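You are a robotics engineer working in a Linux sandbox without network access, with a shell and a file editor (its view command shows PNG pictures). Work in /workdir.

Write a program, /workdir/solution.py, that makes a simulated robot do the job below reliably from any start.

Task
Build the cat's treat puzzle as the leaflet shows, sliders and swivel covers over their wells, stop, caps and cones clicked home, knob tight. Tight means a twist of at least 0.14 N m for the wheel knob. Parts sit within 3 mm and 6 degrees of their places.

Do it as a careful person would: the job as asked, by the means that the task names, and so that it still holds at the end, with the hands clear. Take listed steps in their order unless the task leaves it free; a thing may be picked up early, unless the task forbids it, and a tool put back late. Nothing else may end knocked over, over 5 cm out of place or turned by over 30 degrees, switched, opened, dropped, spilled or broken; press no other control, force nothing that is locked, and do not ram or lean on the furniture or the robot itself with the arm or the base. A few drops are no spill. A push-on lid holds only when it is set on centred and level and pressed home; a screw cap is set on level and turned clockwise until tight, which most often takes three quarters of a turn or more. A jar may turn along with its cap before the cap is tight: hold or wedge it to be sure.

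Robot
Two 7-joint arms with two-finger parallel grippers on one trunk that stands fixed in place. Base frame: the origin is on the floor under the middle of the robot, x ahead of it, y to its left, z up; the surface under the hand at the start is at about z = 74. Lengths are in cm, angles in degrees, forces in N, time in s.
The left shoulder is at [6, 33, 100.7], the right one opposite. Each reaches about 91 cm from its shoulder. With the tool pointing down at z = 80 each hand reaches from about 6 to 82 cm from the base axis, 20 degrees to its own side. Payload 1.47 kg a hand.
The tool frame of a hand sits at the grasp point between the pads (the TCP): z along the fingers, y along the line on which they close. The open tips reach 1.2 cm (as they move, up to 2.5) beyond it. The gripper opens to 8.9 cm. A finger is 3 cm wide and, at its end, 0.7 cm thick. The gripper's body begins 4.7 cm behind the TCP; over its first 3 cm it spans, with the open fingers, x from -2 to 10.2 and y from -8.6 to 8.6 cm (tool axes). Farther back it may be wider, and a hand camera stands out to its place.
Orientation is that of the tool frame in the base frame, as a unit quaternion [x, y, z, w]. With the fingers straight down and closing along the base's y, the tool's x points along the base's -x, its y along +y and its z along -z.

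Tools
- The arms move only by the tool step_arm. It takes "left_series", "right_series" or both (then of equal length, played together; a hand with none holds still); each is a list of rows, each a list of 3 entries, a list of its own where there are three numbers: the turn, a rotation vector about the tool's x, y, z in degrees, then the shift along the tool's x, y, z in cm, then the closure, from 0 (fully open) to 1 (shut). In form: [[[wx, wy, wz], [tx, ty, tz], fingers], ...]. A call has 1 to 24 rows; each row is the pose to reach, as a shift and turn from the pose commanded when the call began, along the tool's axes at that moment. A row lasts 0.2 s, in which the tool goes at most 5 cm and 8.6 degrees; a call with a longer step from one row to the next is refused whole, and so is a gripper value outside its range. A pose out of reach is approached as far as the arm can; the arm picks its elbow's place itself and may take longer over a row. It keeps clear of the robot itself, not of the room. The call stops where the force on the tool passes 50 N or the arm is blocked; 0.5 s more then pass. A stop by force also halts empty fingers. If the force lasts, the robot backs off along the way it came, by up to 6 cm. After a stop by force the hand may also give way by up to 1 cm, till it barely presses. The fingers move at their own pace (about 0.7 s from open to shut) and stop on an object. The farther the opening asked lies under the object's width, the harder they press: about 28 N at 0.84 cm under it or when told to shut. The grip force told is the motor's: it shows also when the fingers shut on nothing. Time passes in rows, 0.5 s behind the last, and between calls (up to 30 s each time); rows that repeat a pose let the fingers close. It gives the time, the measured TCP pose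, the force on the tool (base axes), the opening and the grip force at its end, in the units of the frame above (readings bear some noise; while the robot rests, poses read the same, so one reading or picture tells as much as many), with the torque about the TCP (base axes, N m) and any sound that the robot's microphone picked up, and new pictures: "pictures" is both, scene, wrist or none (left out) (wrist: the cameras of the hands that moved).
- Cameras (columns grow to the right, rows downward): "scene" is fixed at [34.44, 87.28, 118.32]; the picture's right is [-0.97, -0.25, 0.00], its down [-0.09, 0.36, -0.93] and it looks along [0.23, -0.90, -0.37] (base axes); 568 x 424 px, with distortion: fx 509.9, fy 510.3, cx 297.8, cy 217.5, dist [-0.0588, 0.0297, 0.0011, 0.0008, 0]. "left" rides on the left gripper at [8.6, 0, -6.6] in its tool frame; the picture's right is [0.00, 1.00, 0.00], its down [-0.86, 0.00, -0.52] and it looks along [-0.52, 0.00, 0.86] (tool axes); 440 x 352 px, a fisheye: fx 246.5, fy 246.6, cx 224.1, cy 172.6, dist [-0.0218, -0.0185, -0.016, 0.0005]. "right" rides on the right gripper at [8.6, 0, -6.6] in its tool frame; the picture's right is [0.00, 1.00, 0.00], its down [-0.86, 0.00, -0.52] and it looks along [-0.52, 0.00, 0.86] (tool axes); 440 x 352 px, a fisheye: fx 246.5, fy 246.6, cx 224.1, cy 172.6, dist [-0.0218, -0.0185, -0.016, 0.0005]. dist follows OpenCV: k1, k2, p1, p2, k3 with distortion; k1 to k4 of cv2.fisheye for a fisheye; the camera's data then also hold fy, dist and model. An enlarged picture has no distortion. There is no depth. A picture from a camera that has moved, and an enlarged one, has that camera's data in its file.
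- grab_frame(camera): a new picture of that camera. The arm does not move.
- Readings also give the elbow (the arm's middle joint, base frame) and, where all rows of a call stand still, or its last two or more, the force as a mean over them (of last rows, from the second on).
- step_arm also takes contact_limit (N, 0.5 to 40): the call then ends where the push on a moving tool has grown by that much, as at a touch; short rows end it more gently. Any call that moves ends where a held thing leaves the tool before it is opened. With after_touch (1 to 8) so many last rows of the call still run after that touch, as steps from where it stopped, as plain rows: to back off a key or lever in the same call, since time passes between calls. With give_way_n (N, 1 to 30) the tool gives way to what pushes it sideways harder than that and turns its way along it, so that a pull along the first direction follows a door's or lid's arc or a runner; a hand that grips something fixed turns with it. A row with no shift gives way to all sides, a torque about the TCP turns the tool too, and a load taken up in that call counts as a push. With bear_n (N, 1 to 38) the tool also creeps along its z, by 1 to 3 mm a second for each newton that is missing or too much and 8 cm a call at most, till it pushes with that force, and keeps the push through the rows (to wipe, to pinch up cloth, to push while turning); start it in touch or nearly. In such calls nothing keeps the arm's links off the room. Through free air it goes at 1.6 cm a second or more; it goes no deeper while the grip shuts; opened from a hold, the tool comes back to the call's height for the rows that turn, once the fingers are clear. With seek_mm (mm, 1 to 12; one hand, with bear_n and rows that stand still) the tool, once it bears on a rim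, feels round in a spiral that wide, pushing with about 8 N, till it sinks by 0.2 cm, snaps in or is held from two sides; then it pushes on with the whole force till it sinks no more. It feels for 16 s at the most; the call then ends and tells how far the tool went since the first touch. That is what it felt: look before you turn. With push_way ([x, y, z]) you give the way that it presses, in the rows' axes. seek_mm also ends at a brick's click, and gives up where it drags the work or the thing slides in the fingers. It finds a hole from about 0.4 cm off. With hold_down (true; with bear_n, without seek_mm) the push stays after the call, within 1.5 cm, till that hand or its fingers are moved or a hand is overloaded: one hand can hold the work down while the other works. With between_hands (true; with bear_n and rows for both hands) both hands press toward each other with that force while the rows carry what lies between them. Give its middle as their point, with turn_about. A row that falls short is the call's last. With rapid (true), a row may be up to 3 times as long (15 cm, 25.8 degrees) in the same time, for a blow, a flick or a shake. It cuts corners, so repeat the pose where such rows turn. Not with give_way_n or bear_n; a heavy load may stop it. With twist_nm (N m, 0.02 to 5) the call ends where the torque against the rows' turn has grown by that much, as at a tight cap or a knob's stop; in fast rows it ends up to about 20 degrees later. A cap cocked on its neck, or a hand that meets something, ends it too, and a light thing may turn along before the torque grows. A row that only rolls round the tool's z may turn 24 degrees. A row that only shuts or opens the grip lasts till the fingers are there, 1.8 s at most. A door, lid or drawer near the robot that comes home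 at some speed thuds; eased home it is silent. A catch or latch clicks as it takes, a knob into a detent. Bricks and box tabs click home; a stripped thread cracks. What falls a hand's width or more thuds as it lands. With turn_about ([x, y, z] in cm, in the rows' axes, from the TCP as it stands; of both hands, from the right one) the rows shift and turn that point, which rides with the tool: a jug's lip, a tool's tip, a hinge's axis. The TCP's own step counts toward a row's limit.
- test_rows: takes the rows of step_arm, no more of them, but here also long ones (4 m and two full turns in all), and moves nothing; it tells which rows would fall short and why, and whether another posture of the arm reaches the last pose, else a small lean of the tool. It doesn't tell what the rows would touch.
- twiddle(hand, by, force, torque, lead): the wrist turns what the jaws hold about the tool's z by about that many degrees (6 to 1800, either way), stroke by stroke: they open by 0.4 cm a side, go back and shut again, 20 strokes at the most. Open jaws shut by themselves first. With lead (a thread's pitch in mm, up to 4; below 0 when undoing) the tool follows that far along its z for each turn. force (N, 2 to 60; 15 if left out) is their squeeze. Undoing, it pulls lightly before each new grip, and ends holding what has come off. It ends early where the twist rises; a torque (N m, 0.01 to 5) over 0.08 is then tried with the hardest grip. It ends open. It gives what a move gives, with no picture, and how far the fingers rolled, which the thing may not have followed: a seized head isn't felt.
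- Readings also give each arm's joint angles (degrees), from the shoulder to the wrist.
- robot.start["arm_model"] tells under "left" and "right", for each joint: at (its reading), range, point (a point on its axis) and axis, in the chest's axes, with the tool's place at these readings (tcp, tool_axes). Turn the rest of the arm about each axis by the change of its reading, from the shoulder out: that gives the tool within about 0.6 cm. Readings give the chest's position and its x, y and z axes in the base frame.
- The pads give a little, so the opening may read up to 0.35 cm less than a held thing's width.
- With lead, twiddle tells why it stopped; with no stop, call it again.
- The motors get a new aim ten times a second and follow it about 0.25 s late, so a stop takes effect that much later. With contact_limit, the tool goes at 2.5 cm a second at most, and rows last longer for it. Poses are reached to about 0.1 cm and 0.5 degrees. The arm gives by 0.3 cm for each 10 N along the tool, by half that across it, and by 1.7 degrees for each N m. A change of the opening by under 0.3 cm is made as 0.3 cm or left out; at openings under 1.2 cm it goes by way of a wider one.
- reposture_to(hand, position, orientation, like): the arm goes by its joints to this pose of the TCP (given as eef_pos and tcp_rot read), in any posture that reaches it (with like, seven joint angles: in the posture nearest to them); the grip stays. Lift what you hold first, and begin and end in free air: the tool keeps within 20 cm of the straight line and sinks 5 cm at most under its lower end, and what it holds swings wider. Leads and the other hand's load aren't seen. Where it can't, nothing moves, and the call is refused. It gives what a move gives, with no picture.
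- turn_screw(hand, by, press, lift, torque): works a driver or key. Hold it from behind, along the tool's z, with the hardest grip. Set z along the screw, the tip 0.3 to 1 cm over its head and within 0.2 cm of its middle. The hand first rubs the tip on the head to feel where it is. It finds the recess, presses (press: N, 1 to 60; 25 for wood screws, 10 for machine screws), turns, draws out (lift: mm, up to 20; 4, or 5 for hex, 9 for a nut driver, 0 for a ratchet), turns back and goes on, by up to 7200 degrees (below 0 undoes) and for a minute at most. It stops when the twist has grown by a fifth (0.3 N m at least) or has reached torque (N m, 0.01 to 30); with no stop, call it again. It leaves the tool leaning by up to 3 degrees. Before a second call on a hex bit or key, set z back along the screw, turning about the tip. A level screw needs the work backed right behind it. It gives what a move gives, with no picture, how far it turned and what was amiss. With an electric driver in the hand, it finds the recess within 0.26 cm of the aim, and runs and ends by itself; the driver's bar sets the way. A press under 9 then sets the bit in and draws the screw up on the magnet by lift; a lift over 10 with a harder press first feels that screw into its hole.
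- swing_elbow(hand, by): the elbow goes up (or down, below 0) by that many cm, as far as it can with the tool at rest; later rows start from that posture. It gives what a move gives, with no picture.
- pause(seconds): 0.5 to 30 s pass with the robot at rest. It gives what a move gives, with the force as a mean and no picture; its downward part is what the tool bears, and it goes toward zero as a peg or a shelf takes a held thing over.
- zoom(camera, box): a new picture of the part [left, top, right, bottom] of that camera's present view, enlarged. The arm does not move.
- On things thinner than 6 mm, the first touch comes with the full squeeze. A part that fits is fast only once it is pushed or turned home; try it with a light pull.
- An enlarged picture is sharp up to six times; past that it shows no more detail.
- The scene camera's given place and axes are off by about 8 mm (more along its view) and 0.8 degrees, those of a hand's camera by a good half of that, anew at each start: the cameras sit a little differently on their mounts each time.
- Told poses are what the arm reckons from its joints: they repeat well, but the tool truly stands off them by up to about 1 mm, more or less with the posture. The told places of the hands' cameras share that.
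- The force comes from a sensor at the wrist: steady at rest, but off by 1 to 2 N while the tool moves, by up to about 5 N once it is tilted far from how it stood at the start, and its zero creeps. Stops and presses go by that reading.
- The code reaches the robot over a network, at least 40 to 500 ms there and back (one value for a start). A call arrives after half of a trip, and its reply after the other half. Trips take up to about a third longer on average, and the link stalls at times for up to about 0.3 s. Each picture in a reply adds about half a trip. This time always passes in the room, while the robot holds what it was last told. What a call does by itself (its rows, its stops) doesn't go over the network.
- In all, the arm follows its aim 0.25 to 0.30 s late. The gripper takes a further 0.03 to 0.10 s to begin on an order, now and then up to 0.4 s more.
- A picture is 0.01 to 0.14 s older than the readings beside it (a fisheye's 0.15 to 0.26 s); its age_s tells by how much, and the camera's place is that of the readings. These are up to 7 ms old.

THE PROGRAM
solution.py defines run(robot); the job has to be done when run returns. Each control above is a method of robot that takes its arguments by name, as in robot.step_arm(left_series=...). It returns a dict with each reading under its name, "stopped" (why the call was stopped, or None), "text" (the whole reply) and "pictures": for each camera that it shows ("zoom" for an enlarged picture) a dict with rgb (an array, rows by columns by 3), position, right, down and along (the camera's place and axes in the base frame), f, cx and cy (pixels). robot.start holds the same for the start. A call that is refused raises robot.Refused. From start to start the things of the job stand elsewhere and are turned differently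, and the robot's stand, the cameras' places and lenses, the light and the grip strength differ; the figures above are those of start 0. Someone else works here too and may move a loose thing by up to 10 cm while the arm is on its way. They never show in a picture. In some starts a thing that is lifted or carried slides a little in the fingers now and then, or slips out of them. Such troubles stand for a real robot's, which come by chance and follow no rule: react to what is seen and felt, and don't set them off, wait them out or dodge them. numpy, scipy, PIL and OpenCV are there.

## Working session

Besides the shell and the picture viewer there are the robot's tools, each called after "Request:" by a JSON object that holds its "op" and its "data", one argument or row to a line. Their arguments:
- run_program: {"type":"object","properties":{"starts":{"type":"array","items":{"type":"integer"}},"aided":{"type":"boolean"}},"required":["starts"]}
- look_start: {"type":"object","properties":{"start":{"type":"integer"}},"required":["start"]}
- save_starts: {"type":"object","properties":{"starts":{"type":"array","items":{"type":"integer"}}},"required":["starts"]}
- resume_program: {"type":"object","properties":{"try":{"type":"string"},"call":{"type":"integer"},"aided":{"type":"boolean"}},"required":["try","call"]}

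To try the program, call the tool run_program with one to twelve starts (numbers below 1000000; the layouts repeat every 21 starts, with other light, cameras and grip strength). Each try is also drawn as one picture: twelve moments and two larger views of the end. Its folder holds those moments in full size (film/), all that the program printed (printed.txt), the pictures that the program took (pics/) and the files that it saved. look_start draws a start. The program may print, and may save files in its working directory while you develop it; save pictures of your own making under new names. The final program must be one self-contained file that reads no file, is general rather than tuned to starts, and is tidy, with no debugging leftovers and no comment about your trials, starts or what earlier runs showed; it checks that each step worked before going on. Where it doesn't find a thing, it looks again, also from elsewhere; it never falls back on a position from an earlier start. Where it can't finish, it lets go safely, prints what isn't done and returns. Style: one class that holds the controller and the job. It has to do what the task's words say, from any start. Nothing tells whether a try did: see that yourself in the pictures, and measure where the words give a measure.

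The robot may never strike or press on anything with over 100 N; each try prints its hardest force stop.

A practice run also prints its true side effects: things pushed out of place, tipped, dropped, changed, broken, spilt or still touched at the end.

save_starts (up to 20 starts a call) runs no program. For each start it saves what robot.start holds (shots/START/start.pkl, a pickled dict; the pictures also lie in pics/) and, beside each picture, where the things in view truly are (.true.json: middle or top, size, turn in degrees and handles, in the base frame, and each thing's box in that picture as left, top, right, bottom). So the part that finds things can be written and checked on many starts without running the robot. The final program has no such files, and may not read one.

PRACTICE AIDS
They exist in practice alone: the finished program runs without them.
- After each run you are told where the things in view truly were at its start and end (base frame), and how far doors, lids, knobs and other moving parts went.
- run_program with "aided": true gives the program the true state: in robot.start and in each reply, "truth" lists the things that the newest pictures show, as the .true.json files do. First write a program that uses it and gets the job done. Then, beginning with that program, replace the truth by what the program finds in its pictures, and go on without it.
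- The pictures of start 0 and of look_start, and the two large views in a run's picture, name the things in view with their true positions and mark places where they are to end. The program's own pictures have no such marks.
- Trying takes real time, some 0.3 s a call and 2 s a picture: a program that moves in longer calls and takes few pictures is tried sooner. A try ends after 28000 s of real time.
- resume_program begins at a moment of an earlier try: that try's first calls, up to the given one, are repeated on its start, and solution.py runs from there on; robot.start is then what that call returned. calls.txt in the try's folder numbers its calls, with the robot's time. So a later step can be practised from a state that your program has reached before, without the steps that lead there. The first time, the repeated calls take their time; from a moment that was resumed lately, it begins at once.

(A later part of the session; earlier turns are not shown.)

```bash
cd /workdir && ls -la . dev runs && cat dev/build.sh && wc -l dev/*.py && cat dev/core.py
```

```text
.:
total 104
drwxr-xr-x  8 agent agent  4096 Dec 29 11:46 .
drwxr-xr-x 22 root  root   4096 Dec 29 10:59 ..
drwxr-xr-x  2 agent agent  4096 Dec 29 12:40 dev
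drwxr-xr-x  2 agent agent  4096 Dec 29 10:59 pics
drwxr-xr-x 12 agent agent  4096 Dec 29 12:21 runs
drwxr-xr-x 23 agent agent  4096 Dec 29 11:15 shots
-rw-r--r--  1 agent agent 68102 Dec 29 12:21 solution.py
drwxr-xr-x  3 agent agent  4096 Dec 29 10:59 start0
drwxr-xr-x  2 agent agent  4096 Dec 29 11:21 v

dev:
total 220
drwxr-xr-x 2 agent agent  4096 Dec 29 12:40 .
drwxr-xr-x 8 agent agent  4096 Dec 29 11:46 ..
-rw-r--r-- 1 agent agent  1389 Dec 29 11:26 b0.pkl
-rw-r--r-- 1 agent agent  1432 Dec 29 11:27 b1.pkl
-rw-r--r-- 1 agent agent  2620 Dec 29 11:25 ba2.py
-rw-r--r-- 1 agent agent  1129 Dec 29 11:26 ba3.py
-rw-r--r-- 1 agent agent   870 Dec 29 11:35 ba4.py
-rw-r--r-- 1 agent agent   695 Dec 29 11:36 ba5.py
-rw-r--r-- 1 agent agent  1171 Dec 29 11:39 ba6.py
-rw-r--r-- 1 agent agent  3017 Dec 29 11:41 ba7.py
-rw-r--r-- 1 agent agent  4188 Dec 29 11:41 ba8.py
-rw-r--r-- 1 agent agent  4830 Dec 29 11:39 ba_board.py
-rw-r--r-- 1 agent agent  2796 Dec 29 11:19 base.py
-rwxr-xr-x 1 agent agent   184 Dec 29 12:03 build.sh
-rw-r--r-- 1 agent agent  1392 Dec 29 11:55 col.py
-rw-r--r-- 1 agent agent 21087 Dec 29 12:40 core.py
-rw-r--r-- 1 agent agent  4227 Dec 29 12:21 debug.py
-rw-r--r-- 1 agent agent   995 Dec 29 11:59 draw.py
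-rw-r--r-- 1 agent agent  5959 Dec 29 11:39 eng0.py
-rw-r--r-- 1 agent agent 10887 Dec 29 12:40 find.py
-rw-r--r-- 1 agent agent 27241 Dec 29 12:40 job.py
-rw-r--r-- 1 agent agent  2586 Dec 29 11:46 job0.py
-rw-r--r-- 1 agent agent   244 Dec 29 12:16 lib.py
-rw-r--r-- 1 agent agent   293 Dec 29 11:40 m5.pkl
-rw-r--r-- 1 agent agent   702 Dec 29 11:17 mont.py
-rw-r--r-- 1 agent agent   744 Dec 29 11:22 ortho.py
-rw-r--r-- 1 agent agent  5648 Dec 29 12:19 plan.py
-rw-r--r-- 1 agent agent   249 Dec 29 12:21 run_full.py
-rw-r--r-- 1 agent agent   794 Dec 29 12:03 run_survey.py
-rw-r--r-- 1 agent agent  1555 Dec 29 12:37 show.py
-rw-r--r-- 1 agent agent   980 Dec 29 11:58 t1.py
-rw-r--r-- 1 agent agent   602 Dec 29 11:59 t2.py
-rw-r--r-- 1 agent agent   807 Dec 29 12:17 t3.py
-rw-r--r-- 1 agent agent  1877 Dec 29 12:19 t4.py
-rw-r--r-- 1 agent agent   382 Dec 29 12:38 t5.py
-rw-r--r-- 1 agent agent  1562 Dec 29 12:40 t6.py
-rw-r--r-- 1 agent agent   314 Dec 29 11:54 truth.py

runs:
total 48
drwxr-xr-x 12 agent agent 4096 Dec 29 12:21 .
drwxr-xr-x  8 agent agent 4096 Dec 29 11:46 ..
drwxr-xr-x  4 agent agent 4096 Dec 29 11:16 003_start0
drwxr-xr-x  4 agent agent 4096 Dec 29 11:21 004_start0
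drwxr-xr-x  4 agent agent 4096 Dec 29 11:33 005_start0
drwxr-xr-x  4 agent agent 4096 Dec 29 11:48 006_start1
drwxr-xr-x  4 agent agent 4096 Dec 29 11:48 006_start4
drwxr-xr-x  4 agent agent 4096 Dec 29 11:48 006_start5
drwxr-xr-x  4 agent agent 4096 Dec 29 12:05 007_start27
drwxr-xr-x  4 agent agent 4096 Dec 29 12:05 007_start28
drwxr-xr-x  4 agent agent 4096 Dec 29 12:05 007_start36
drwxr-xr-x  4 agent agent 4096 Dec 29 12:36 008_start0
#!/bin/sh
# build.sh run-file
cd /workdir; cat dev/core.py dev/find.py dev/plan.py dev/job.py "$@" > solution.py
python3 -c "import ast;ast.parse(open('/workdir/solution.py').read())"
    33 dev/ba2.py
    12 dev/ba3.py
    12 dev/ba4.py
    12 dev/ba5.py
    18 dev/ba6.py
    38 dev/ba7.py
    56 dev/ba8.py
    70 dev/ba_board.py
    52 dev/base.py
    29 dev/col.py
   443 dev/core.py
    66 dev/debug.py
    18 dev/draw.py
   103 dev/eng0.py
   200 dev/find.py
   508 dev/job.py
    52 dev/job0.py
     4 dev/lib.py
    15 dev/mont.py
    17 dev/ortho.py
   112 dev/plan.py
     6 dev/run_full.py
    21 dev/run_survey.py
    23 dev/show.py
    17 dev/t1.py
    11 dev/t2.py
    12 dev/t3.py
    38 dev/t4.py
     6 dev/t5.py
    21 dev/t6.py
     8 dev/truth.py
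  2033 total
"""Builds the cat's treat puzzle with two arms and their hand cameras.

Lengths are in cm, angles in degrees, poses are 4 x 4 matrices in the base frame.
"""
from functools import lru_cache
from itertools import product
from types import SimpleNamespace as Record

import cv2
import numpy as np
from numpy.linalg import inv, norm
from scipy import fft
from scipy.optimize import least_squares
from scipy.spatial import ConvexHull
from scipy.spatial.transform import Rotation

HANDS = ("left", "right")
SIDE = {"left": 1, "right": -1}
TABLE_Z = 74.0
FULL_GAP = 8.88
UP = np.array([0.0, 0.0, 1.0])


# ---------------------------------------------------------------- poses

def rot(axis, degrees):
    return Rotation.from_euler(axis, degrees, degrees=True).as_matrix()


def rigid(point=(0, 0, 0), turn=None):
    pose = np.eye(4)
    pose[:3, 3] = point
    if turn is not None:
        pose[:3, :3] = turn
    return pose


def flat(x, y, z, yaw=0.0):
    return rigid((x, y, z), rot("z", yaw))


def raised(pose, height):
    return rigid(UP * height) @ pose


def apply(pose, points):
    return np.asarray(points, float) @ pose[:3, :3].T + pose[:3, 3]


def nudged(pose, step, axes=np.eye(3)):
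    """The pose shifted (cm) and turned (radians) about its own origin, along the given axes."""
    turn = Rotation.from_rotvec(axes @ step[3:]).as_matrix()
    return rigid(pose[:3, 3] + axes @ step[:3], turn @ pose[:3, :3])


def difference(pose, origin, axes=np.eye(3)):
    """The step by which `origin` has to be nudged to become `pose`."""
    turn = Rotation.from_matrix(pose[:3, :3] @ origin[:3, :3].T).as_rotvec()
    return np.r_[(pose[:3, 3] - origin[:3, 3]) @ axes, turn @ axes]


def wrap(degrees, period=360.0):
    return (degrees + period / 2) % period - period / 2


def azimuth(vector):
    return np.degrees(np.arctan2(vector[1], vector[0]))


def angle_between(a, b):
    return np.degrees(Rotation.from_matrix(a[:3, :3].T @ b[:3, :3]).magnitude())


def hand_turn(heading, pitch):
    """Tool axes with the camera on the side of `heading` and the fingers pitched toward that side."""
    return rot("z", heading) @ np.diag([1.0, -1.0, -1.0]) @ rot("y", pitch)


def heading_of(tool):
    return azimuth(tool[:3, 1]) + 90


# ---------------------------------------------------------------- shapes

def circle(x, y, z, radius, count=32):
    angles = (np.arange(count) + 0.5) * 2 * np.pi / count
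    return np.stack([x + radius * np.cos(angles), y + radius * np.sin(angles), np.full(count, z)], -1)


def lathe(x, y, profile, count=32):
    return np.vstack([circle(x, y, z, radius, count) for radius, z in profile])


def rounded(radius, foot, top, fillet):
    """Profile of a cylinder with a rounded top edge."""
    arc = np.radians([0, 30, 60, 90])
    return [(radius, foot)] + list(zip(radius - fillet * (1 - np.cos(arc)), top - fillet * (1 - np.sin(arc))))


def box(xs, ys, zs):
    return np.array(list(product(xs, ys, zs)), float)


def rounded_box(half_x, half_y, foot, top, corner, fillet):
    return np.vstack([lathe(sx * (half_x - corner), sy * (half_y - corner), rounded(corner, foot, top, fillet), 16)
                      for sx, sy in product((-1, 1), repeat=2)])


def make_shape(solids, rims=(), step=0.2):
    """A union of convex solids and rims of holes (loop, normal), with sample points along all edges."""
    planes, edges = [], []
    for index, points in enumerate(solids):
        hull = ConvexHull(points)
        normals = hull.equations[:, :3]
        planes.append(np.unique(np.round(hull.equations, 6), axis=0))
        for face, (corners, neighbours) in enumerate(zip(hull.simplices, hull.neighbors)):
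            for j, other in enumerate(neighbours):
                if other > face and normals[face] @ normals[other] < 1 - 1e-7:
                    edges.append((points[corners[j - 1]], points[corners[j - 2]], normals[face], normals[other], index))
    for loop, normal in rims:
        edges += [(a, b, normal, normal, -1) for a, b in zip(loop, np.roll(loop, 1, 0))]
    start, end, left, right, owner = (np.array(column) for column in zip(*edges))
    length = norm(end - start, axis=1)
    count = np.maximum(1, np.round(length / step)).astype(int)
    edge = np.repeat(np.arange(len(edges)), count)
    along = np.concatenate([(np.arange(n) + 0.5) / n for n in count])[:, None]
    corners = np.vstack(solids)
    centre = (corners.min(0) + corners.max(0)) / 2
    return Record(
        solids=solids, planes=planes, corners=corners, centre=centre, radius=norm(corners - centre, axis=1).max(),
        balls=[(s.mean(0), norm(s - s.mean(0), axis=1).max()) for s in solids],
        points=start[edge] + (end - start)[edge] * along, tangents=((end - start) / length[:, None])[edge],
        left=left[edge], right=right[edge], owner=owner[edge], weight=(length / count / step)[edge].clip(0, 1),
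        sharp=((left * right).sum(1) < 0.75)[edge] | (owner[edge] < 0))


def hidden(shape, eye, points, owner=None, grow=-0.02):
    """Which of the points the shape hides from the eye (all in the shape's frame)."""
    result = np.zeros(len(points), bool)
    rays = points - eye
    rays = rays / norm(rays, axis=1, keepdims=True)
    for index, (planes, (middle, radius)) in enumerate(zip(shape.planes, shape.balls)):
        offset = middle - eye
        near = offset @ offset - (rays @ offset) ** 2 < (radius + 2 * abs(grow)) ** 2
        near &= ~result if owner is None else ~result & (owner != index)
        if not near.any():
            continue
        at_eye = planes[:, :3] @ eye + planes[:, 3] - grow
        at_point = points[near] @ planes[:, :3].T + planes[:, 3] - grow
        crossing = at_eye / np.where(at_eye == at_point, 1e-9, at_eye - at_point)
        enters = np.where((at_eye > 0) & (at_point <= 0), crossing, 0).max(1)
        leaves = np.where((at_eye <= 0) & (at_point > 0), crossing, 1).min(1)
        result[near] = (enters < leaves) & ~((at_eye > 0) & (at_point > 0)).any(1)
    return result


# ---------------------------------------------------------------- the kit, as the leaflet shows it

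BOARD_HEIGHT = 2.2
BOARD_HALF = (15.0, 10.5)
TRACK_Y = -7.53
TRACK_HEIGHT = 0.94
BAY_X = 8.76
SLIDER_WELLS = [(-11.8 + 5.2 * i, TRACK_Y) for i in range(4)]
COVER_WELLS = [(-12.2 + 4.8 * i, 4.4) for i in range(3)]
PINS = [(x, 8.4) for x, _ in COVER_WELLS]
RINGS = [(-11.8, -1.32), (-5.6, -1.32)]
PEGS = [(0.6 + 4.2 * i, -1.82) for i in range(4)]
POST = (7.8, 5.36)


def board_shape():
    solids = [box((-15, 15), (-10.5, 10.5), (-1.95, 0))]
    solids += [lathe(x, y, [(1.71, 0), (1.71, 0.49), (1.56, 0.64)]) for x, y in RINGS]
    solids += [lathe(x, y, [(0.4, 0), (0.4, 1.9), (0.3, 2.0)], 16) for x, y in PINS]
    solids += [lathe(x, y, [(0.455, 0), (0.455, 0.9), (0.355, 1.0)], 16) for x, y in PEGS]
    solids += [lathe(*POST, [(0.48, 0), (0.48, 2.7)], 16), lathe(*POST, [(0.375, 2.7), (0.375, 3.76)], 16)]
    for side in (-1, 1):
        lip, inner, outer = (TRACK_Y + side * half for half in (1.77, 2.27, 2.78))
        solids += [box((-14.6, 11.6), (inner, outer), (0, TRACK_HEIGHT)),
                   box((-14.13, 6.4), (lip, inner), (0.7, TRACK_HEIGHT))]
    solids += [box(xs, (TRACK_Y - 2.27, TRACK_Y + 2.27), (0, TRACK_HEIGHT)) for xs in ((-14.6, -14.13), (11.12, 11.6))]
    rims = [(circle(x, y, 0, 1.295), UP) for x, y in SLIDER_WELLS + COVER_WELLS]
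    rims += [(circle(x, y, 0.64, 1.295), UP) for x, y in RINGS]
    return make_shape(solids, rims, step=0.3)


BOARD = board_shape()
SHAPES = {
    "slider": make_shape([rounded_box(2.0, 2.2, 0, 0.57, 0.3, 0.07), lathe(0, 0, rounded(0.8, 0.57, 2.58, 0.23))]),
    "stop": make_shape([rounded_box(2.15, 2.2, 0, 0.98, 0.1, 0.07), rounded_box(1.3, 0.7, 0.98, 2.58, 0.16, 0.14)]),
    "cover": make_shape(
        [np.vstack([lathe(0, 0.2, rounded(1.9, 0, 0.67, 0.05)), lathe(0, 4.2, rounded(0.97, 0, 0.67, 0.05))]),
         lathe(0, 4.2, rounded(1.2, 0, 0.7, 0.05)), lathe(0, 0, rounded(0.7, 0.67, 2.39, 0.24))],
        [(circle(0, 4.2, 0.7, 0.445), UP)]),
    "cap": make_shape([lathe(0, 0, rounded(1.0, 0, 1.6, 0.17))]),
    "hat": make_shape([lathe(0, 0, rounded(2.1, 0, 2.8, 0.17))]),
    "cone": make_shape([lathe(0, 0, [(1.1, 0), (1.1, 1.8), (0.555, 3.77), (0.47, 3.92), (0.34, 3.98)])]),
    "wheel": make_shape([lathe(0, 0, [(4.1, 0), (4.1, 1.2)], 48), lathe(0, 0, [(1.3, 1.2), (1.3, 2.55)])],
                        [(circle(0, 0, 1.2, 3.8, 48), UP), (circle(0, 0, 2.55, 0.555), UP)]),
    "knob": make_shape([lathe(0, 0, rounded(1.5, 0, 1.8, 0.18))]),
}

COLOURS = {  # log(red / green) and log(blue / green), less those of the table
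    "wood": (0, 0), "grey": (-0.23, 0.36), "red": (0.85, 0.25), "yellow": (0.01, -1.0), "green": (-0.85, -0.22),
    "blue": (-0.73, 0.92), "orange": (0.38, -0.4), "purple": (0.12, 1.0), "teal": (-1.0, 0.39)}


def resting(shape, tilt):
    """The shape's pose when it is tipped about its x, lies on the ground and has its middle over the origin."""
    pose = rigid(turn=rot("x", tilt))
    middle = apply(pose, shape.centre)
    return rigid((-middle[0], -middle[1], -apply(pose, shape.corners)[:, 2].min())) @ pose


def make_kind(name, count, colour, patch, period, widths, floor, tilts=(0,)):
    """A kind of part.

    `patch` is the radius of its colour seen from above and `period` the turn that maps it onto itself (0: round).
    It is `widths` wide between the fingers (one: at any heading; two: across its y and its x), down to the height `floor`.
    """
    form = name.split()[-1]
    return Record(name=name, form=form, shape=SHAPES[form], count=count, colour=colour, patch=patch,
                  period=period, widths=widths, floor=floor, rests=[resting(SHAPES[form], tilt) for tilt in tilts])


SLIDER_COLOURS = ("red", "yellow", "green", "blue")
KINDS = {kind.name: kind for kind in [
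    *(make_kind(colour + " slider", 1, colour, 2.0, 180, (1.6,), 1.15) for colour in SLIDER_COLOURS),
    make_kind("stop", 1, "grey", 2.1, 180, (1.4, 2.6), 1.25),
    make_kind("cover", 3, "orange", 1.8, 360, (1.4,), 0.95),
    make_kind("cap", 3, "black", 1.0, 0, (2.0,), 0.3),
    make_kind("hat", 2, "purple", 2.0, 0, (4.2,), 1.2),
    make_kind("cone", 4, "teal", 1.3, 0, (2.2,), 0.4, tilts=(90, 0)),
    make_kind("wheel", 1, "grey", 3.8, 0, (2.6,), 1.45),
    make_kind("knob", 1, "red", 1.4, 0, (3.0,), 0.3)]}


def make_step(name, place, seat, entry, clicks=False):
    """A part goes to `place` on the board, where its foot ends at the height `seat`; it first meets the board at `entry`."""
    return Record(kind=KINDS[name], pose=flat(*place, seat), entry=entry, clicks=clicks)


STEPS = [
    *(make_step(colour + " slider", well, 0, TRACK_HEIGHT) for colour, well in zip(SLIDER_COLOURS, SLIDER_WELLS)),
    make_step("stop", (BAY_X, TRACK_Y), 0, TRACK_HEIGHT, clicks=True),
    *(make_step("cover", (x, y - 4.2), 0, 2.0) for x, y in PINS),
    *(make_step("cap", pin, 0.75, 2.0, clicks=True) for pin in PINS),
    *(make_step("hat", ring, 0, 0.64) for ring in RINGS),
    *(make_step("cone", peg, 0, 1.0, clicks=True) for peg in PEGS),
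    make_step("wheel", POST, 0, 3.76),
    make_step("knob", POST, 2.7, 3.76)]


# ---------------------------------------------------------------- the hand

CAMERA = np.array([8.6, 0.0, -6.6])


def tip_depth(gap):
    """How far the finger tips reach beyond the TCP; they swing on links."""
    return np.sqrt(5.5 ** 2 - (gap / 2 - 0.9) ** 2) - 3.0


@lru_cache(maxsize=None)
def hand_shape(gap):
    """Fingers, links and palm as the hand's camera sees them; the first six solids are the finger ends."""
    tip, half = tip_depth(gap), max(gap / 2, 0.005)
    ends, rest = [], [box((-3.8, 3.8), (-5.5, 5.5), (-9, -5.6))]
    for side in (-1, 1):
        pad, blade, rib = (side * (half + depth) for depth in (0.22, 0.73, 1.37))
        ends += [box((-1.46, 1.46), (side * half, pad), (tip - 3.4, tip - 0.06)),
                 box((-1.5, 1.5), (pad, blade), (tip - 3.4, tip)),
                 box((-0.9, 0.9), (blade, rib), (tip - 3.4, tip - 1.17))]
        rest.append(np.vstack([box((-1.5, 1.5), (side * half, side * (half + 1.9)), (tip - 3.2,)),
                               box((-1.7, 1.7), (side * half, side * (half + 3.6)), (tip - 5.6,)),
                               box((-1.9, 1.9), (side * 1.0, side * 5.5), (-7.0,))]))
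    return make_shape(ends + rest, step=0.15)


# ---------------------------------------------------------------- pictures

def make_view(picture, tool, gap, mount):
    """A picture with its camera's pose; `mount` corrects the told pose, in the tool's frame."""
    axes = np.stack([picture["right"], picture["down"], picture["along"]], 1)
    rgb = cv2.GaussianBlur(picture["rgb"].astype(np.float32) / 255, (0, 0), 0.7)
    view = Record(
        rgb=rgb, lab=cv2.cvtColor(rgb, cv2.COLOR_RGB2Lab), size=np.array(rgb.shape[1::-1]),
        focal=np.array([picture["f"], picture.get("fy", picture["f"])]), middle=np.array([picture["cx"], picture["cy"]]),
        fisheye=picture.get("dist"), told=rigid(picture["position"], Rotation.from_matrix(axes).as_matrix()),
        tool=tool, hand=hand_shape(round(gap, 1)))
    view.grain = max(0.25, float(np.median(norm(np.diff(view.lab, axis=1), axis=2))))
    return remounted(view, mount)


def remounted(view, mount):
    return Record(**{**vars(view), "camera": view.tool @ mount @ inv(view.tool) @ view.told})


def project(view, points):
    local = apply(inv(view.camera), points)
    if view.fisheye is None:
        return view.middle + view.focal * local[..., :2] / np.maximum(local[..., 2:], 1e-3)
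    across = np.maximum(norm(local[..., :2], axis=-1), 1e-9)
    angle = np.minimum(np.arctan2(across, local[..., 2]), 1.3)
    bent = angle * (1 + sum(k * angle ** (2 * i + 2) for i, k in enumerate(view.fisheye[:4])))
    return view.middle + view.focal * local[..., :2] * (bent / across)[..., None]


def in_picture(view, pixels, border=4):
    inside = ((pixels > border) & (pixels < view.size - 1 - border)).all(-1)
    if view.fisheye is not None:
        angles = (pixels - view.middle) / view.focal
        inside &= (norm(angles, axis=-1) < 0.92) & (angles[..., 1] < 0.52)
    return inside


def sample(image, pixels):
    pixels = pixels.astype(np.float32)
    return cv2.remap(image, pixels[..., 0], pixels[..., 1], cv2.INTER_LINEAR, borderMode=cv2.BORDER_REPLICATE)


def blocked(view, points, blockers=(), grow=0.06):
    """Which points are out of the picture or behind the hand or another (shape, pose)."""
    result = ~in_picture(view, project(view, points))
    for shape, pose in [(view.hand, view.tool), *blockers]:
        back, open_ = inv(pose), np.flatnonzero(~result)
        result[open_] = hidden(shape, apply(back, view.camera[:3, 3]), apply(back, points[open_]), grow=grow)
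    return result


def visible_edges(view, shape, pose, blockers=()):
    """Indices of the shape's edge samples that the view shows as an outline or a crease."""
    eye = apply(inv(pose), view.camera[:3, 3])
    left, right = (((eye - shape.points) * normals).sum(1) > 0 for normals in (shape.left, shape.right))
    index = np.flatnonzero((left ^ right) | (left & right & shape.sharp))
    index = index[in_picture(view, project(view, apply(pose, shape.points[index])))]
    index = index[~hidden(shape, eye, shape.points[index], shape.owner[index])]
    if shape is view.hand:
        return index[(shape.owner[index] < 6) & (shape.points[index, 2] > shape.corners[:, 2].max() - 2.2)]
    return index[~blocked(view, apply(pose, shape.points[index]), blockers, grow=0.02)]


def edge_pixels(view, shape, pose, index):
    """The samples' places in space and in the picture, and the edges' normals there."""
    points = apply(pose, shape.points[index])
    pixels = project(view, points)
    along = project(view, points + 0.01 * shape.tangents[index] @ pose[:3, :3].T) - pixels
    along /= norm(along, axis=1, keepdims=True) + 1e-12
    return points, pixels, along[:, ::-1] * [1, -1]


def pixels_per_cm(view, points):
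    return view.focal[0] / np.median(norm(np.atleast_2d(points) - view.camera[:3, 3], axis=1))


LAB_WEIGHTS = np.float32([0.8, 1, 1])
FINE = (0.3, 0.2, 0.12, 0.08, 0.05, 0.05)
COARSE = (0.8, 0.6, 0.45) + FINE


def edge_profiles(view, pixels, normals, reach, pitch):
    """Edge strength along each normal, in units of the picture's grain."""
    count = int(np.ceil(reach / pitch)) + 2
    offsets = np.arange(-count, count + 1) * pitch
    lines = pixels[:, None] + offsets[:, None] * normals[:, None]
    sideways = (normals[:, ::-1] * [1, -1])[:, None]
    colours = sum(sample(view.lab, lines + shift * sideways) for shift in (-1.5, 0, 1.5)) / 3
    return offsets[1:-1], norm((colours[:, 2:] - colours[:, :-2]) * LAB_WEIGHTS, axis=2) / (2 * pitch * view.grain)


def nearest_edges(view, pixels, normals, reach):
    """Offset and strength of the most likely edge along each normal."""
    pitch = 0.5 if reach < 8 else 1.0
    offsets, strength = edge_profiles(view, pixels, normals, reach, pitch)
    middle = strength[:, 1:-1]
    peaks = (middle >= strength[:, :-2]) & (middle > strength[:, 2:])
    best = np.where(peaks, np.sqrt(middle) * np.exp(-(offsets[1:-1] / reach) ** 2), 0).argmax(1)
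    rows = np.arange(len(best))
    before, peak, after = (strength[rows, best + k] for k in range(3))
    fine = (0.5 * (before - after) / np.minimum(before - 2 * peak + after, -1e-6)).clip(-1, 1)
    return offsets[best + 1] + pitch * fine, np.where(peaks[rows, best], peak, 0)


def edge_equations(view, shape, pose, reach, axes=np.eye(3), blockers=()):
    """Normal equations for the step that brings the shape's edges onto the view's, and how many of them were found."""
    index = visible_edges(view, shape, pose, blockers)
    if len(index) < 5:
        return np.zeros((6, 6)), np.zeros(6), 0.0, 0.0
    points, pixels, normals = edge_pixels(view, shape, pose, index)
    scale = pixels_per_cm(view, points)
    span = max(2.0, reach * scale)
    offsets, strength = nearest_edges(view, pixels, normals, span)
    slope = np.stack([((project(view, points + 1e-3 * axis) - pixels) * normals).sum(1) / 1e-3 for axis in axes.T], 1)
    jacobian = np.hstack([slope, np.cross((points - pose[:3, 3]) @ axes, slope)])
    spread = max(0.6, span / 3)
    weight = shape.weight[index] * ((strength - 1.5) / 4).clip(0, 1) / (1 + (offsets / spread) ** 2) ** 2 / (2 * spread) ** 2
    found = shape.weight[index] @ ((strength > 2.5) & (np.abs(offsets) < max(0.9, 0.035 * scale)))
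    return jacobian.T @ (jacobian * weight[:, None]), jacobian.T @ (weight * offsets), found, shape.weight[index].sum()


def fit(views, shape, pose, sigma, reaches=FINE, axes=np.eye(3), blockers=(), prior=None):
    """Move a shape until its edges lie on the pictures' edges.

    `sigma` tells how far it may shift (cm) and turn (degrees) along `axes` from `prior`.
    Gives the pose, the share of the edges that were found, how many samples were in view, and how firmly they hold it.
    """
    prior = pose if prior is None else prior
    stiffness = 1 / np.maximum(np.r_[sigma[:3], np.radians(sigma[3:])], 1e-6) ** 2
    for reach in reaches:
        matrix, vector, found, seen = map(sum, zip(*[edge_equations(v, shape, pose, reach, axes, blockers) for v in views]))
        step = np.linalg.solve(matrix + np.diag(stiffness), vector - stiffness * difference(pose, prior, axes))
        pose = nudged(pose, step, axes)
    return Record(pose=pose, share=found / max(seen, 1e-6), seen=seen, firmness=matrix)


def edge_field(lab, grain):
    """Each pixel's edge direction as a complex number (at twice the angle), of length 0 to 1 by its strength."""
    dx, dy = (cv2.Sobel(lab, -1, *order) * (LAB_WEIGHTS / 8) for order in ((1, 0), (0, 1)))
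    field = (dx * dx - dy * dy).sum(2) + 2j * (dx * dy).sum(2)
    power = np.abs(field) + 1e-9
    return field / power * np.sqrt(power) / (np.sqrt(power) + 6 * grain)


def best_shift(view, shape, pose, reach, blockers=(), keep_height=True):
    """Slide a shape across the picture by up to `reach` cm to where its edges match best: (score, pose)."""
    index = visible_edges(view, shape, pose, blockers)
    if len(index) < 5:
        return 0.0, pose
    points, pixels, normals = edge_pixels(view, shape, pose, index)
    if not hasattr(view, "field"):
        view.field = edge_field(view.lab, view.grain).astype(np.complex64)
    span = int(np.ceil(reach * pixels_per_cm(view, points)))
    field = np.pad(view.field, span)
    wanted = (normals[:, 0] - 1j * normals[:, 1]) ** 2 * shape.weight[index]
    scores = sum(field[v:v + 2 * span + 1, u:u + 2 * span + 1] * np.complex64(w)
                 for (u, v), w in zip(np.round(pixels).astype(int), wanted)).real
    row, column = np.unravel_index(scores.argmax(), scores.shape)
    middle = points.mean(0)
    ways = np.eye(3)[:2] if keep_height else view.camera[:3, :2].T
    slope = (project(view, middle + 0.01 * ways) - project(view, middle)).T / 0.01
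    shift = np.linalg.solve(slope, [column - span, row - span]) @ ways
    return scores[row, column] / shape.weight[index].sum(), rigid(shift) @ pose
```

```bash
cd /workdir && cat dev/find.py dev/plan.py
```

```text
# ---------------------------------------------------------------- finding things on the table

CELL = 0.4
GRID = np.stack(np.meshgrid(np.arange(16, 108, CELL), np.arange(-72, 80, CELL), indexing="ij"), -1)


def look_up(chart, points):
    """A chart's values under the points; a chart covers GRID, in cells of any size."""
    size = np.array(chart.shape[:2])
    index = (((np.asarray(points)[..., :2] - GRID[0, 0]) / CELL + 0.5) * size / GRID.shape[:2]).astype(int).clip(0, size - 1)
    return chart[index[..., 0], index[..., 1]]


def disc(radius, cell=CELL):
    reach = int(np.ceil(radius / cell))
    return (np.hypot(*np.mgrid[-reach:reach + 1, -reach:reach + 1]) * cell <= radius).astype(np.uint8)


def silhouette(view, shape, pose):
    mask = np.zeros(view.size[::-1], np.uint8)
    for solid in shape.solids:
        cv2.fillConvexPoly(mask, cv2.convexHull(project(view, apply(pose, solid)).clip(-4000, 4000).astype(np.int32)), 1)
    return mask


def from_above(view, image, z):
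    """The picture laid on the level plane at height z, and how well each cell is seen (0 to 1)."""
    points = np.dstack([GRID, np.full(GRID.shape[:2], z)])
    pixels = project(view, points)
    hand = cv2.dilate(silhouette(view, view.hand, view.tool), np.ones((21, 21), np.uint8))
    rays = view.camera[:3, 3] - points
    steepness = rays[..., 2] / norm(rays, axis=2)
    return sample(image, pixels), in_picture(view, pixels) * (sample(hand, pixels) == 0) * (steepness > 0.55) * steepness ** 2


def find_board(views):
    """The board's pose, from the place and turn at which its edges match the views best."""
    field = weight = 0
    for view in views:
        lab, seen = from_above(view, view.lab, TABLE_Z + BOARD_HEIGHT + 0.3)
        field, weight = field + seen * edge_field(lab, view.grain), weight + seen
    size = [fft.next_fast_len(n) for n in GRID.shape[:2]]
    spectrum = fft.fft2((field / (weight + 0.2)).astype(np.complex64), size)
    level = BOARD.sharp & (np.abs(BOARD.tangents[:, 2]) < 0.1) & (BOARD.points[:, 2] > -0.1) & (BOARD.points[:, 2] < 1)
    level &= (BOARD.left[:, 2] > 0.9) | (BOARD.right[:, 2] > 0.9)
    guesses = []
    for yaw in range(0, 360, 3):
        points, tangents = (v[level] @ rot("z", yaw).T for v in (BOARD.points, BOARD.tangents))
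        template = np.zeros(size, np.complex64)
        np.add.at(template, tuple(np.round(points[:, :2] / CELL).astype(int).T), (tangents[:, 0] - 1j * tangents[:, 1]) ** 2)
        scores = fft.ifft2(spectrum * fft.fft2(template).conj()).real[:GRID.shape[0], :GRID.shape[1]]
        scores = cv2.GaussianBlur(scores, (0, 0), 1)
        guesses.append((scores.max(), *GRID[np.unravel_index(scores.argmax(), scores.shape)], yaw))
    _, x, y, yaw = max(guesses)
    return flat(x, y, TABLE_Z + BOARD_HEIGHT, yaw)


def table_colour(views):
    shots = [from_above(view, view.rgb, TABLE_Z) for view in views]
    colours = np.vstack([rgb[seen > 0] for rgb, seen in shots])
    return np.median(colours[colours[:, 0] > 1.35 * colours[:, 2]], axis=0)


def tint(rgb, table):
    """log(red / green), log(blue / green) and log(green) of colours, less those of the table."""
    logs = np.log((rgb + 0.02) / (table + 0.02))
    return logs[..., [0, 2, 1]] - logs[..., [1]] * [1, 1, 0]


def colour_of(tints, names=tuple(COLOURS)):
    """The index of the nearest of the named colours."""
    return np.stack([norm(tints[..., :2] - COLOURS[name], axis=-1) for name in names]).argmin(0)


def table_charts(views, z):
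    """The cells that some view shows as bare wood, and those that some view shows as white."""
    bare, pale = np.zeros((2, *GRID.shape[:2]), np.uint8)
    for view in views:
        rgb, seen = from_above(view, view.rgb, z)
        tints = tint(rgb, view.table)
        labels, brightness = colour_of(tints), tints[..., 2]
        bare |= cv2.morphologyEx(np.uint8((labels == 0) & (brightness > -0.9) & (seen > 0)), cv2.MORPH_OPEN, disc(0.6))
        pale |= (labels == 1) & (brightness > -0.5) & (seen > 0)
    _, patches, sizes, _ = cv2.connectedComponentsWithStats(bare)
    return np.uint8(patches == 1 + sizes[1:, cv2.CC_STAT_AREA].argmax()), pale


def stranger_heights(bare, pale, known):
    """Safe heights for what is neither table nor kit: small things, white leaflets that lean back, and tall things."""
    inside = np.maximum.accumulate(bare, 0) & np.maximum.accumulate(bare, 1)
    strange = cv2.morphologyEx(inside & (1 - bare) & (1 - known), cv2.MORPH_OPEN, disc(0.8))
    _, patches, sizes, _ = cv2.connectedComponentsWithStats(strange)
    large = np.uint8(strange & (sizes[patches, cv2.CC_STAT_AREA] * CELL ** 2 > 40))
    large = cv2.morphologyEx(large, cv2.MORPH_CLOSE, disc(2))
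    white = cv2.blur(np.float32(pale & large), (15, 15)) > 0.5 * cv2.blur(np.float32(large), (15, 15))
    depth = np.zeros(bare.shape)
    for row in range(1, len(depth)):
        depth[row] = (depth[row - 1] + CELL) * large[row]
    heights = np.maximum(np.where(white, np.minimum(2.7 * depth, 30), 25.0 * large), 4.5 * (strange & (1 - large)))
    return np.float32(heights).repeat(2, 0).repeat(2, 1)


def spots(views, kinds, z):
    """For each kind, the places where a patch of its colour and size stands out, the likeliest first."""
    shares, weight = dict.fromkeys([*COLOURS, "black"], 0), 0.02
    for view in views:
        rgb, seen = from_above(view, view.rgb, z + 1)
        tints = tint(rgb, view.table)
        labels, level = colour_of(tints), np.uint8((tints[..., 2] * 50 + 180).clip(0, 255))
        for index, name in enumerate(COLOURS):
            shares[name] += seen * (labels == index)
        shares["black"] += seen * (labels <= 1) * ((cv2.medianBlur(level, 15) - np.float32(level)) / 20 - 0.5).clip(0, 1)
        weight += seen
    found = {}
    for kind in kinds:
        inner, gap, outer = disc(kind.patch), disc(kind.shape.radius + 0.5), disc(kind.shape.radius + 2)
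        inside, near, far = (cv2.filter2D(shares[kind.colour] / weight, -1, k.astype(float)) for k in (inner, gap, outer))
        contrast = cv2.GaussianBlur(inside / inner.sum() - 1.5 * (far - near) / (outer.sum() - gap.sum()), (0, 0), 1.5)
        peaks = (contrast == cv2.dilate(contrast, disc(kind.patch + 1))) & (contrast > 0.12)
        found[kind.name] = GRID[peaks][np.argsort(-contrast[peaks])]
    return found


def colour_match(view, kind, pose, blockers=()):
    """How well the part's outline holds one patch of the part's colour (0 to 1)."""
    inside = silhouette(view, kind.shape, pose)
    reach = 2 * int(0.8 * pixels_per_cm(view, pose[:3, 3])) + 1
    near = cv2.dilate(inside, np.ones((reach, reach), np.uint8))
    for shape, where in [(view.hand, view.tool), *blockers]:
        near &= 1 - silhouette(view, shape, where)
    tints, inside = tint(view.rgb[near > 0], view.table), inside[near > 0] > 0
    if min(inside.sum(), (~inside).sum()) < 10:
        return 0.0
    own, ground = np.median(tints[inside], axis=0), np.median(tints[~inside], axis=0)
    names = tuple(COLOURS)[1:]
    if names[colour_of(own, names)] != kind.colour.replace("black", "grey") or kind.colour == "black" and own[2] > ground[2] - 0.3:
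        return 0.0
    scale = [1, 1, 1 if kind.colour == "black" else 0.2]
    patch = norm((tints - own) * scale, axis=1) < norm((tints - ground) * scale, axis=1)
    return (patch & inside).sum() / (patch | inside).sum()


def refit(view, shape, pose, sigma, turns, axes=np.eye(3), blockers=(), enough=0.88):
    """Fit a shape from where it is expected; if its edges are not all there, also from these turns and from shifted places."""
    best = fit([view], shape, pose, sigma, axes=axes, blockers=blockers)
    for turn in [] if best.share > enough else [(0, 0, 0), *turns]:
        start = nudged(pose, np.r_[0, 0, 0, np.radians(turn)], axes)
        _, start = best_shift(view, shape, start, 2.5 * max(sigma[:3]), blockers, keep_height=sigma[2] < 0.5 * sigma[0])
        result = fit([view], shape, start, sigma, axes=axes, blockers=blockers)
        best = result if result.share > best.share + 0.03 else best
    return best


def examine(view, kind, x, y, z, rests, reach=1.5, blockers=()):
    """The part's pose near a place, tried in each resting pose and turn, with a score from 0 to 1."""
    guesses = []
    for rest in rests:
        period = kind.period if rest[2, 2] > 0.99 else 360
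        for yaw in np.arange(0, max(period, 1), 12):
            guesses.append(best_shift(view, kind.shape, flat(x, y, z, yaw) @ rest, reach, blockers))
    sigma = (0.4, 0.4, 0.08, 0.5, 0.5, 15)
    results = [fit([view], kind.shape, pose, sigma, (0.5, *FINE), blockers=blockers) for _, pose in sorted(guesses, key=lambda g: -g[0])[:4]]
    best = max(results, key=lambda result: result.share * (0.1 + colour_match(view, kind, result.pose, blockers)))
    best = refit(view, kind.shape, best.pose, sigma, [(0, 0, -6), (0, 0, 6)], blockers=blockers)
    best.score = np.sqrt(best.share * colour_match(view, kind, best.pose, blockers))
    return best


def sight_board(view, board, depths):
    """The board as one view shows it, when the camera may be off along its view by any of `depths`."""
    guesses = sorted((best_shift(view, BOARD, raised(board, depth), 2.0) for depth in depths), key=lambda guess: -guess[0])
    poses = [fit([view], BOARD, pose, (2, 2, 2, 0.2, 0.2, 3), (0.45, 0.3, 0.2)).pose for _, pose in guesses[:2]]
    return max((fit([view], BOARD, pose, (2, 2, 2, 3, 3, 3)) for pose in poses), key=lambda result: result.share)


def solve_mount(views, board, board_z):
    """The camera's true place on the tool, from views of the board: (mount, board's pose, number of views that agree)."""
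    arm_play = np.diag(np.r_[[0.04] * 3, np.radians([0.1] * 3)] ** 2)
    mount, agreeing = np.eye(4), 0
    for depths in (np.arange(-2.4, 2.5, 0.6), (-0.4, 0, 0.4), (0,)):
        seen = [(view.tool, sight_board(remounted(view, mount), board, depths)) for view in views]
        seen = [(tool, result.pose, np.linalg.cholesky(inv(inv(result.firmness + np.eye(6)) + arm_play)).T)
                for tool, result in seen if result.share > 0.4 and result.seen > 300]
        if not seen:
            break

        def unpack(x):
            return nudged(rigid(CAMERA), x[:6]) @ rigid(-CAMERA), nudged(board, np.r_[x[6:9], 0, 0, x[9]])

        def errors(x):
            change, pose = unpack(x)
            misses = [weight @ difference(tool @ change @ inv(tool) @ shown, pose) for tool, shown, weight in seen]
            return np.concatenate([*misses, x[:3] / 0.8, x[3:6] / 0.015, [(pose[2, 3] - board_z) / 0.02]])

        result = least_squares(errors, least_squares(errors, np.zeros(10), loss="soft_l1").x, loss="cauchy", f_scale=2)
        change, board = unpack(result.x)
        mount, agreeing = change @ mount, (norm(result.fun[:6 * len(seen)].reshape(-1, 6), axis=1) < 5).sum()
    return mount, board, agreeing


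# ---------------------------------------------------------------- room and reach

FINE_CELL, FINE_SIZE = CELL / 2, 2 * np.array(GRID.shape[:2])
WRIST_BACK, WRIST_OFFSET, ARM_LENGTH = 24.7, 7.6, 64.3
APPROACH_GAP, RELEASE_GAP = 1.4, 0.8


def paint(chart, shape, pose):
    """Raise a fine chart of heights to the tops of a shape's solids."""
    for solid in shape.solids:
        points = apply(pose, solid)
        corners = ((points[:, :2] - GRID[0, 0] + CELL / 2) / FINE_CELL - 0.5)[:, ::-1]
        mask = cv2.fillConvexPoly(np.zeros(chart.shape, np.uint8), cv2.convexHull(np.int32(corners * 16)), 1, shift=4)
        chart[mask > 0] = chart[mask > 0].clip(points[:, 2].max(), None)
    return chart


def make_room(heights):
    """Charts of heights with margins for the fingers, for the hand's body and for the wrist."""
    coarse = cv2.dilate(heights, np.ones((2, 2), np.uint8))[1::2, 1::2]
    return Record(heights=heights, near=cv2.dilate(heights, disc(0.25, FINE_CELL)),
                  far=cv2.dilate(coarse, disc(1.3)), wide=cv2.dilate(coarse, disc(6)))


def surface(xs, ys, zs, step):
    """Points on the faces of a box."""
    axes = [np.linspace(low, high, 1 + int(np.ceil(abs(high - low) / step))) for low, high in (xs, ys, zs)]
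    points = box(*axes)
    return points[((points == points.min(0)) | (points == points.max(0))).any(1)]


@lru_cache(maxsize=None)
def hand_points(gap):
    """Points on the fingers and points on the rest of the hand."""
    tip, half = tip_depth(gap), gap / 2
    fingers = np.vstack([surface((-1.5, 1.5), (half, half + 0.73), (tip - 2.4, tip), 0.6),
                         surface((-0.9, 0.9), (half + 1.0, half + 1.38), (tip - 2.4, tip - 1.17), 0.6),
                         surface((-1.6, 1.6), (half, half + 2.0), (tip - 4.4, tip - 3.0), 0.8)])
    links = surface((-1.9, 1.9), (half + 0.5, half + 4.2), (-6.5, tip - 5.4), 1.7)
    body = [surface((-3.8, 3.8), (-5.5, 5.5), (-16, -5.2), 2.2), surface((6.5, 10.2), (-3, 3), (-11, -4.7), 2),
            surface((-6.3, -3.8), (-3, 3), (-13.5, -9.5), 2), links, links * [1, -1, 1]]
    return np.vstack([fingers, fingers * [1, -1, 1]]), np.vstack(body)


def wrist_of(tools, shoulder):
    """Where the arm's wrist joint lies: it is set off from the tool's axis toward the arm."""
    axis = tools[..., :3, 2]
    behind = tools[..., :3, 3] - WRIST_BACK * axis
    inward = (shoulder - behind) * [1, 1, 0]
    inward = inward - axis * (inward * axis).sum(-1, keepdims=True)
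    return behind + WRIST_OFFSET * inward / (norm(inward, axis=-1, keepdims=True) + 1e-9)


def clearance(room, tool, gap, shoulder):
    """How far the hand could sink before it comes too near to anything."""
    fingers, body = (apply(tool, points) for points in hand_points(round(gap, 1)))
    wrist = wrist_of(tool, shoulder)
    return min((fingers[:, 2] - look_up(room.near, fingers)).min() - 0.08, (body[:, 2] - look_up(room.far, body)).min() - 0.7,
               wrist[2] - look_up(room.wide, wrist) - 7)


def strain(tools, shoulder):
    """How awkward tool poses are for the arm; infinite where it does not get there."""
    stretch = norm(wrist_of(tools, shoulder) - shoulder, axis=-1)
    out = tools[..., :3, 3] - shoulder
    bearing = np.arctan2(out[..., 1], out[..., 0])
    twist = np.abs(wrap(np.degrees(np.arctan2(tools[..., 1, 1], tools[..., 0, 1]) - bearing) + 90))
    lean = np.degrees(np.arccos(-tools[..., 2, 2].clip(-1, 1)))
    outward = tools[..., 0, 2] * np.cos(bearing) + tools[..., 1, 2] * np.sin(bearing)
    cost = (twist / 100) ** 2 + lean / 15 + (stretch - 59).clip(0) ** 2 / 8 + (30 - stretch).clip(0) / 5
    cost += 4 * (np.sin(np.radians(lean)) - outward)
    return np.where((stretch < ARM_LENGTH) & (stretch > 20) & (twist < 140), cost, np.inf)


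def tip_pose(point, heading, pitch, gap, inset=0.375):
    """The tool's pose with the lowest edge of its finger tips at the point's height, and the tips over the point."""
    turn = hand_turn(heading, pitch)
    along = (inset - 1.5) * np.clip(pitch / 45, -1, 1)
    rise = (1.5 - abs(along)) * abs(np.sin(np.radians(pitch)))
    return rigid(point + UP * rise - turn @ [along, 0, tip_depth(gap)], turn)


def is_upright(pose):
    return pose[2, 2] > 0.85


def middle_of(part):
    return apply(part.pose, part.kind.shape.centre)


def holds(kind, pose, end):
    """Ways to hold a part that is to rest as in `end` afterwards: (tool's pose in the part's frame, width)."""
    foot = apply(pose, kind.shape.corners)[:, 2].min()
    if is_upright(pose):
        point, yaw = apply(pose, [0, 0, kind.floor]), azimuth(pose[:3, 0])
        ways = [(yaw + turn, kind.widths[turn // 90 % len(kind.widths)]) for turn in range(0, 360, 15 if len(kind.widths) == 1 else 90)]
    else:
        point, yaw = np.r_[apply(pose, kind.shape.centre)[:2], foot + 0.2], azimuth(pose[:3, 2])
        ways = [(yaw + turn, 2 * kind.shape.corners[:, 0].max()) for turn in (0, 180)]
    if pose[2, :3] @ end[2, :3] > 0.85:
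        if not is_upright(pose):
            ways += [(yaw + turn, kind.shape.corners[:, 2].max()) for turn in (90, 270)]
        return [(inv(pose) @ tip_pose(point, heading, pitch, width), width) for heading, width in ways for pitch in range(0, 51, 10)]
    result, up = [], end[2, :3]
    for (heading, width), pitch in product(ways, (-35, -30, 55, 60)):
        hold = inv(pose) @ tip_pose(point, heading, pitch, width)
        lowest = (apply(hold, box((-1.5, 1.5), (0,), (tip_depth(width),))) @ up).min()
        if hold[:3, 2] @ up < -0.4:
            result.append((rigid(up * ((kind.shape.corners @ up).min() + 0.15 - lowest)) @ hold, width))
    return result
```

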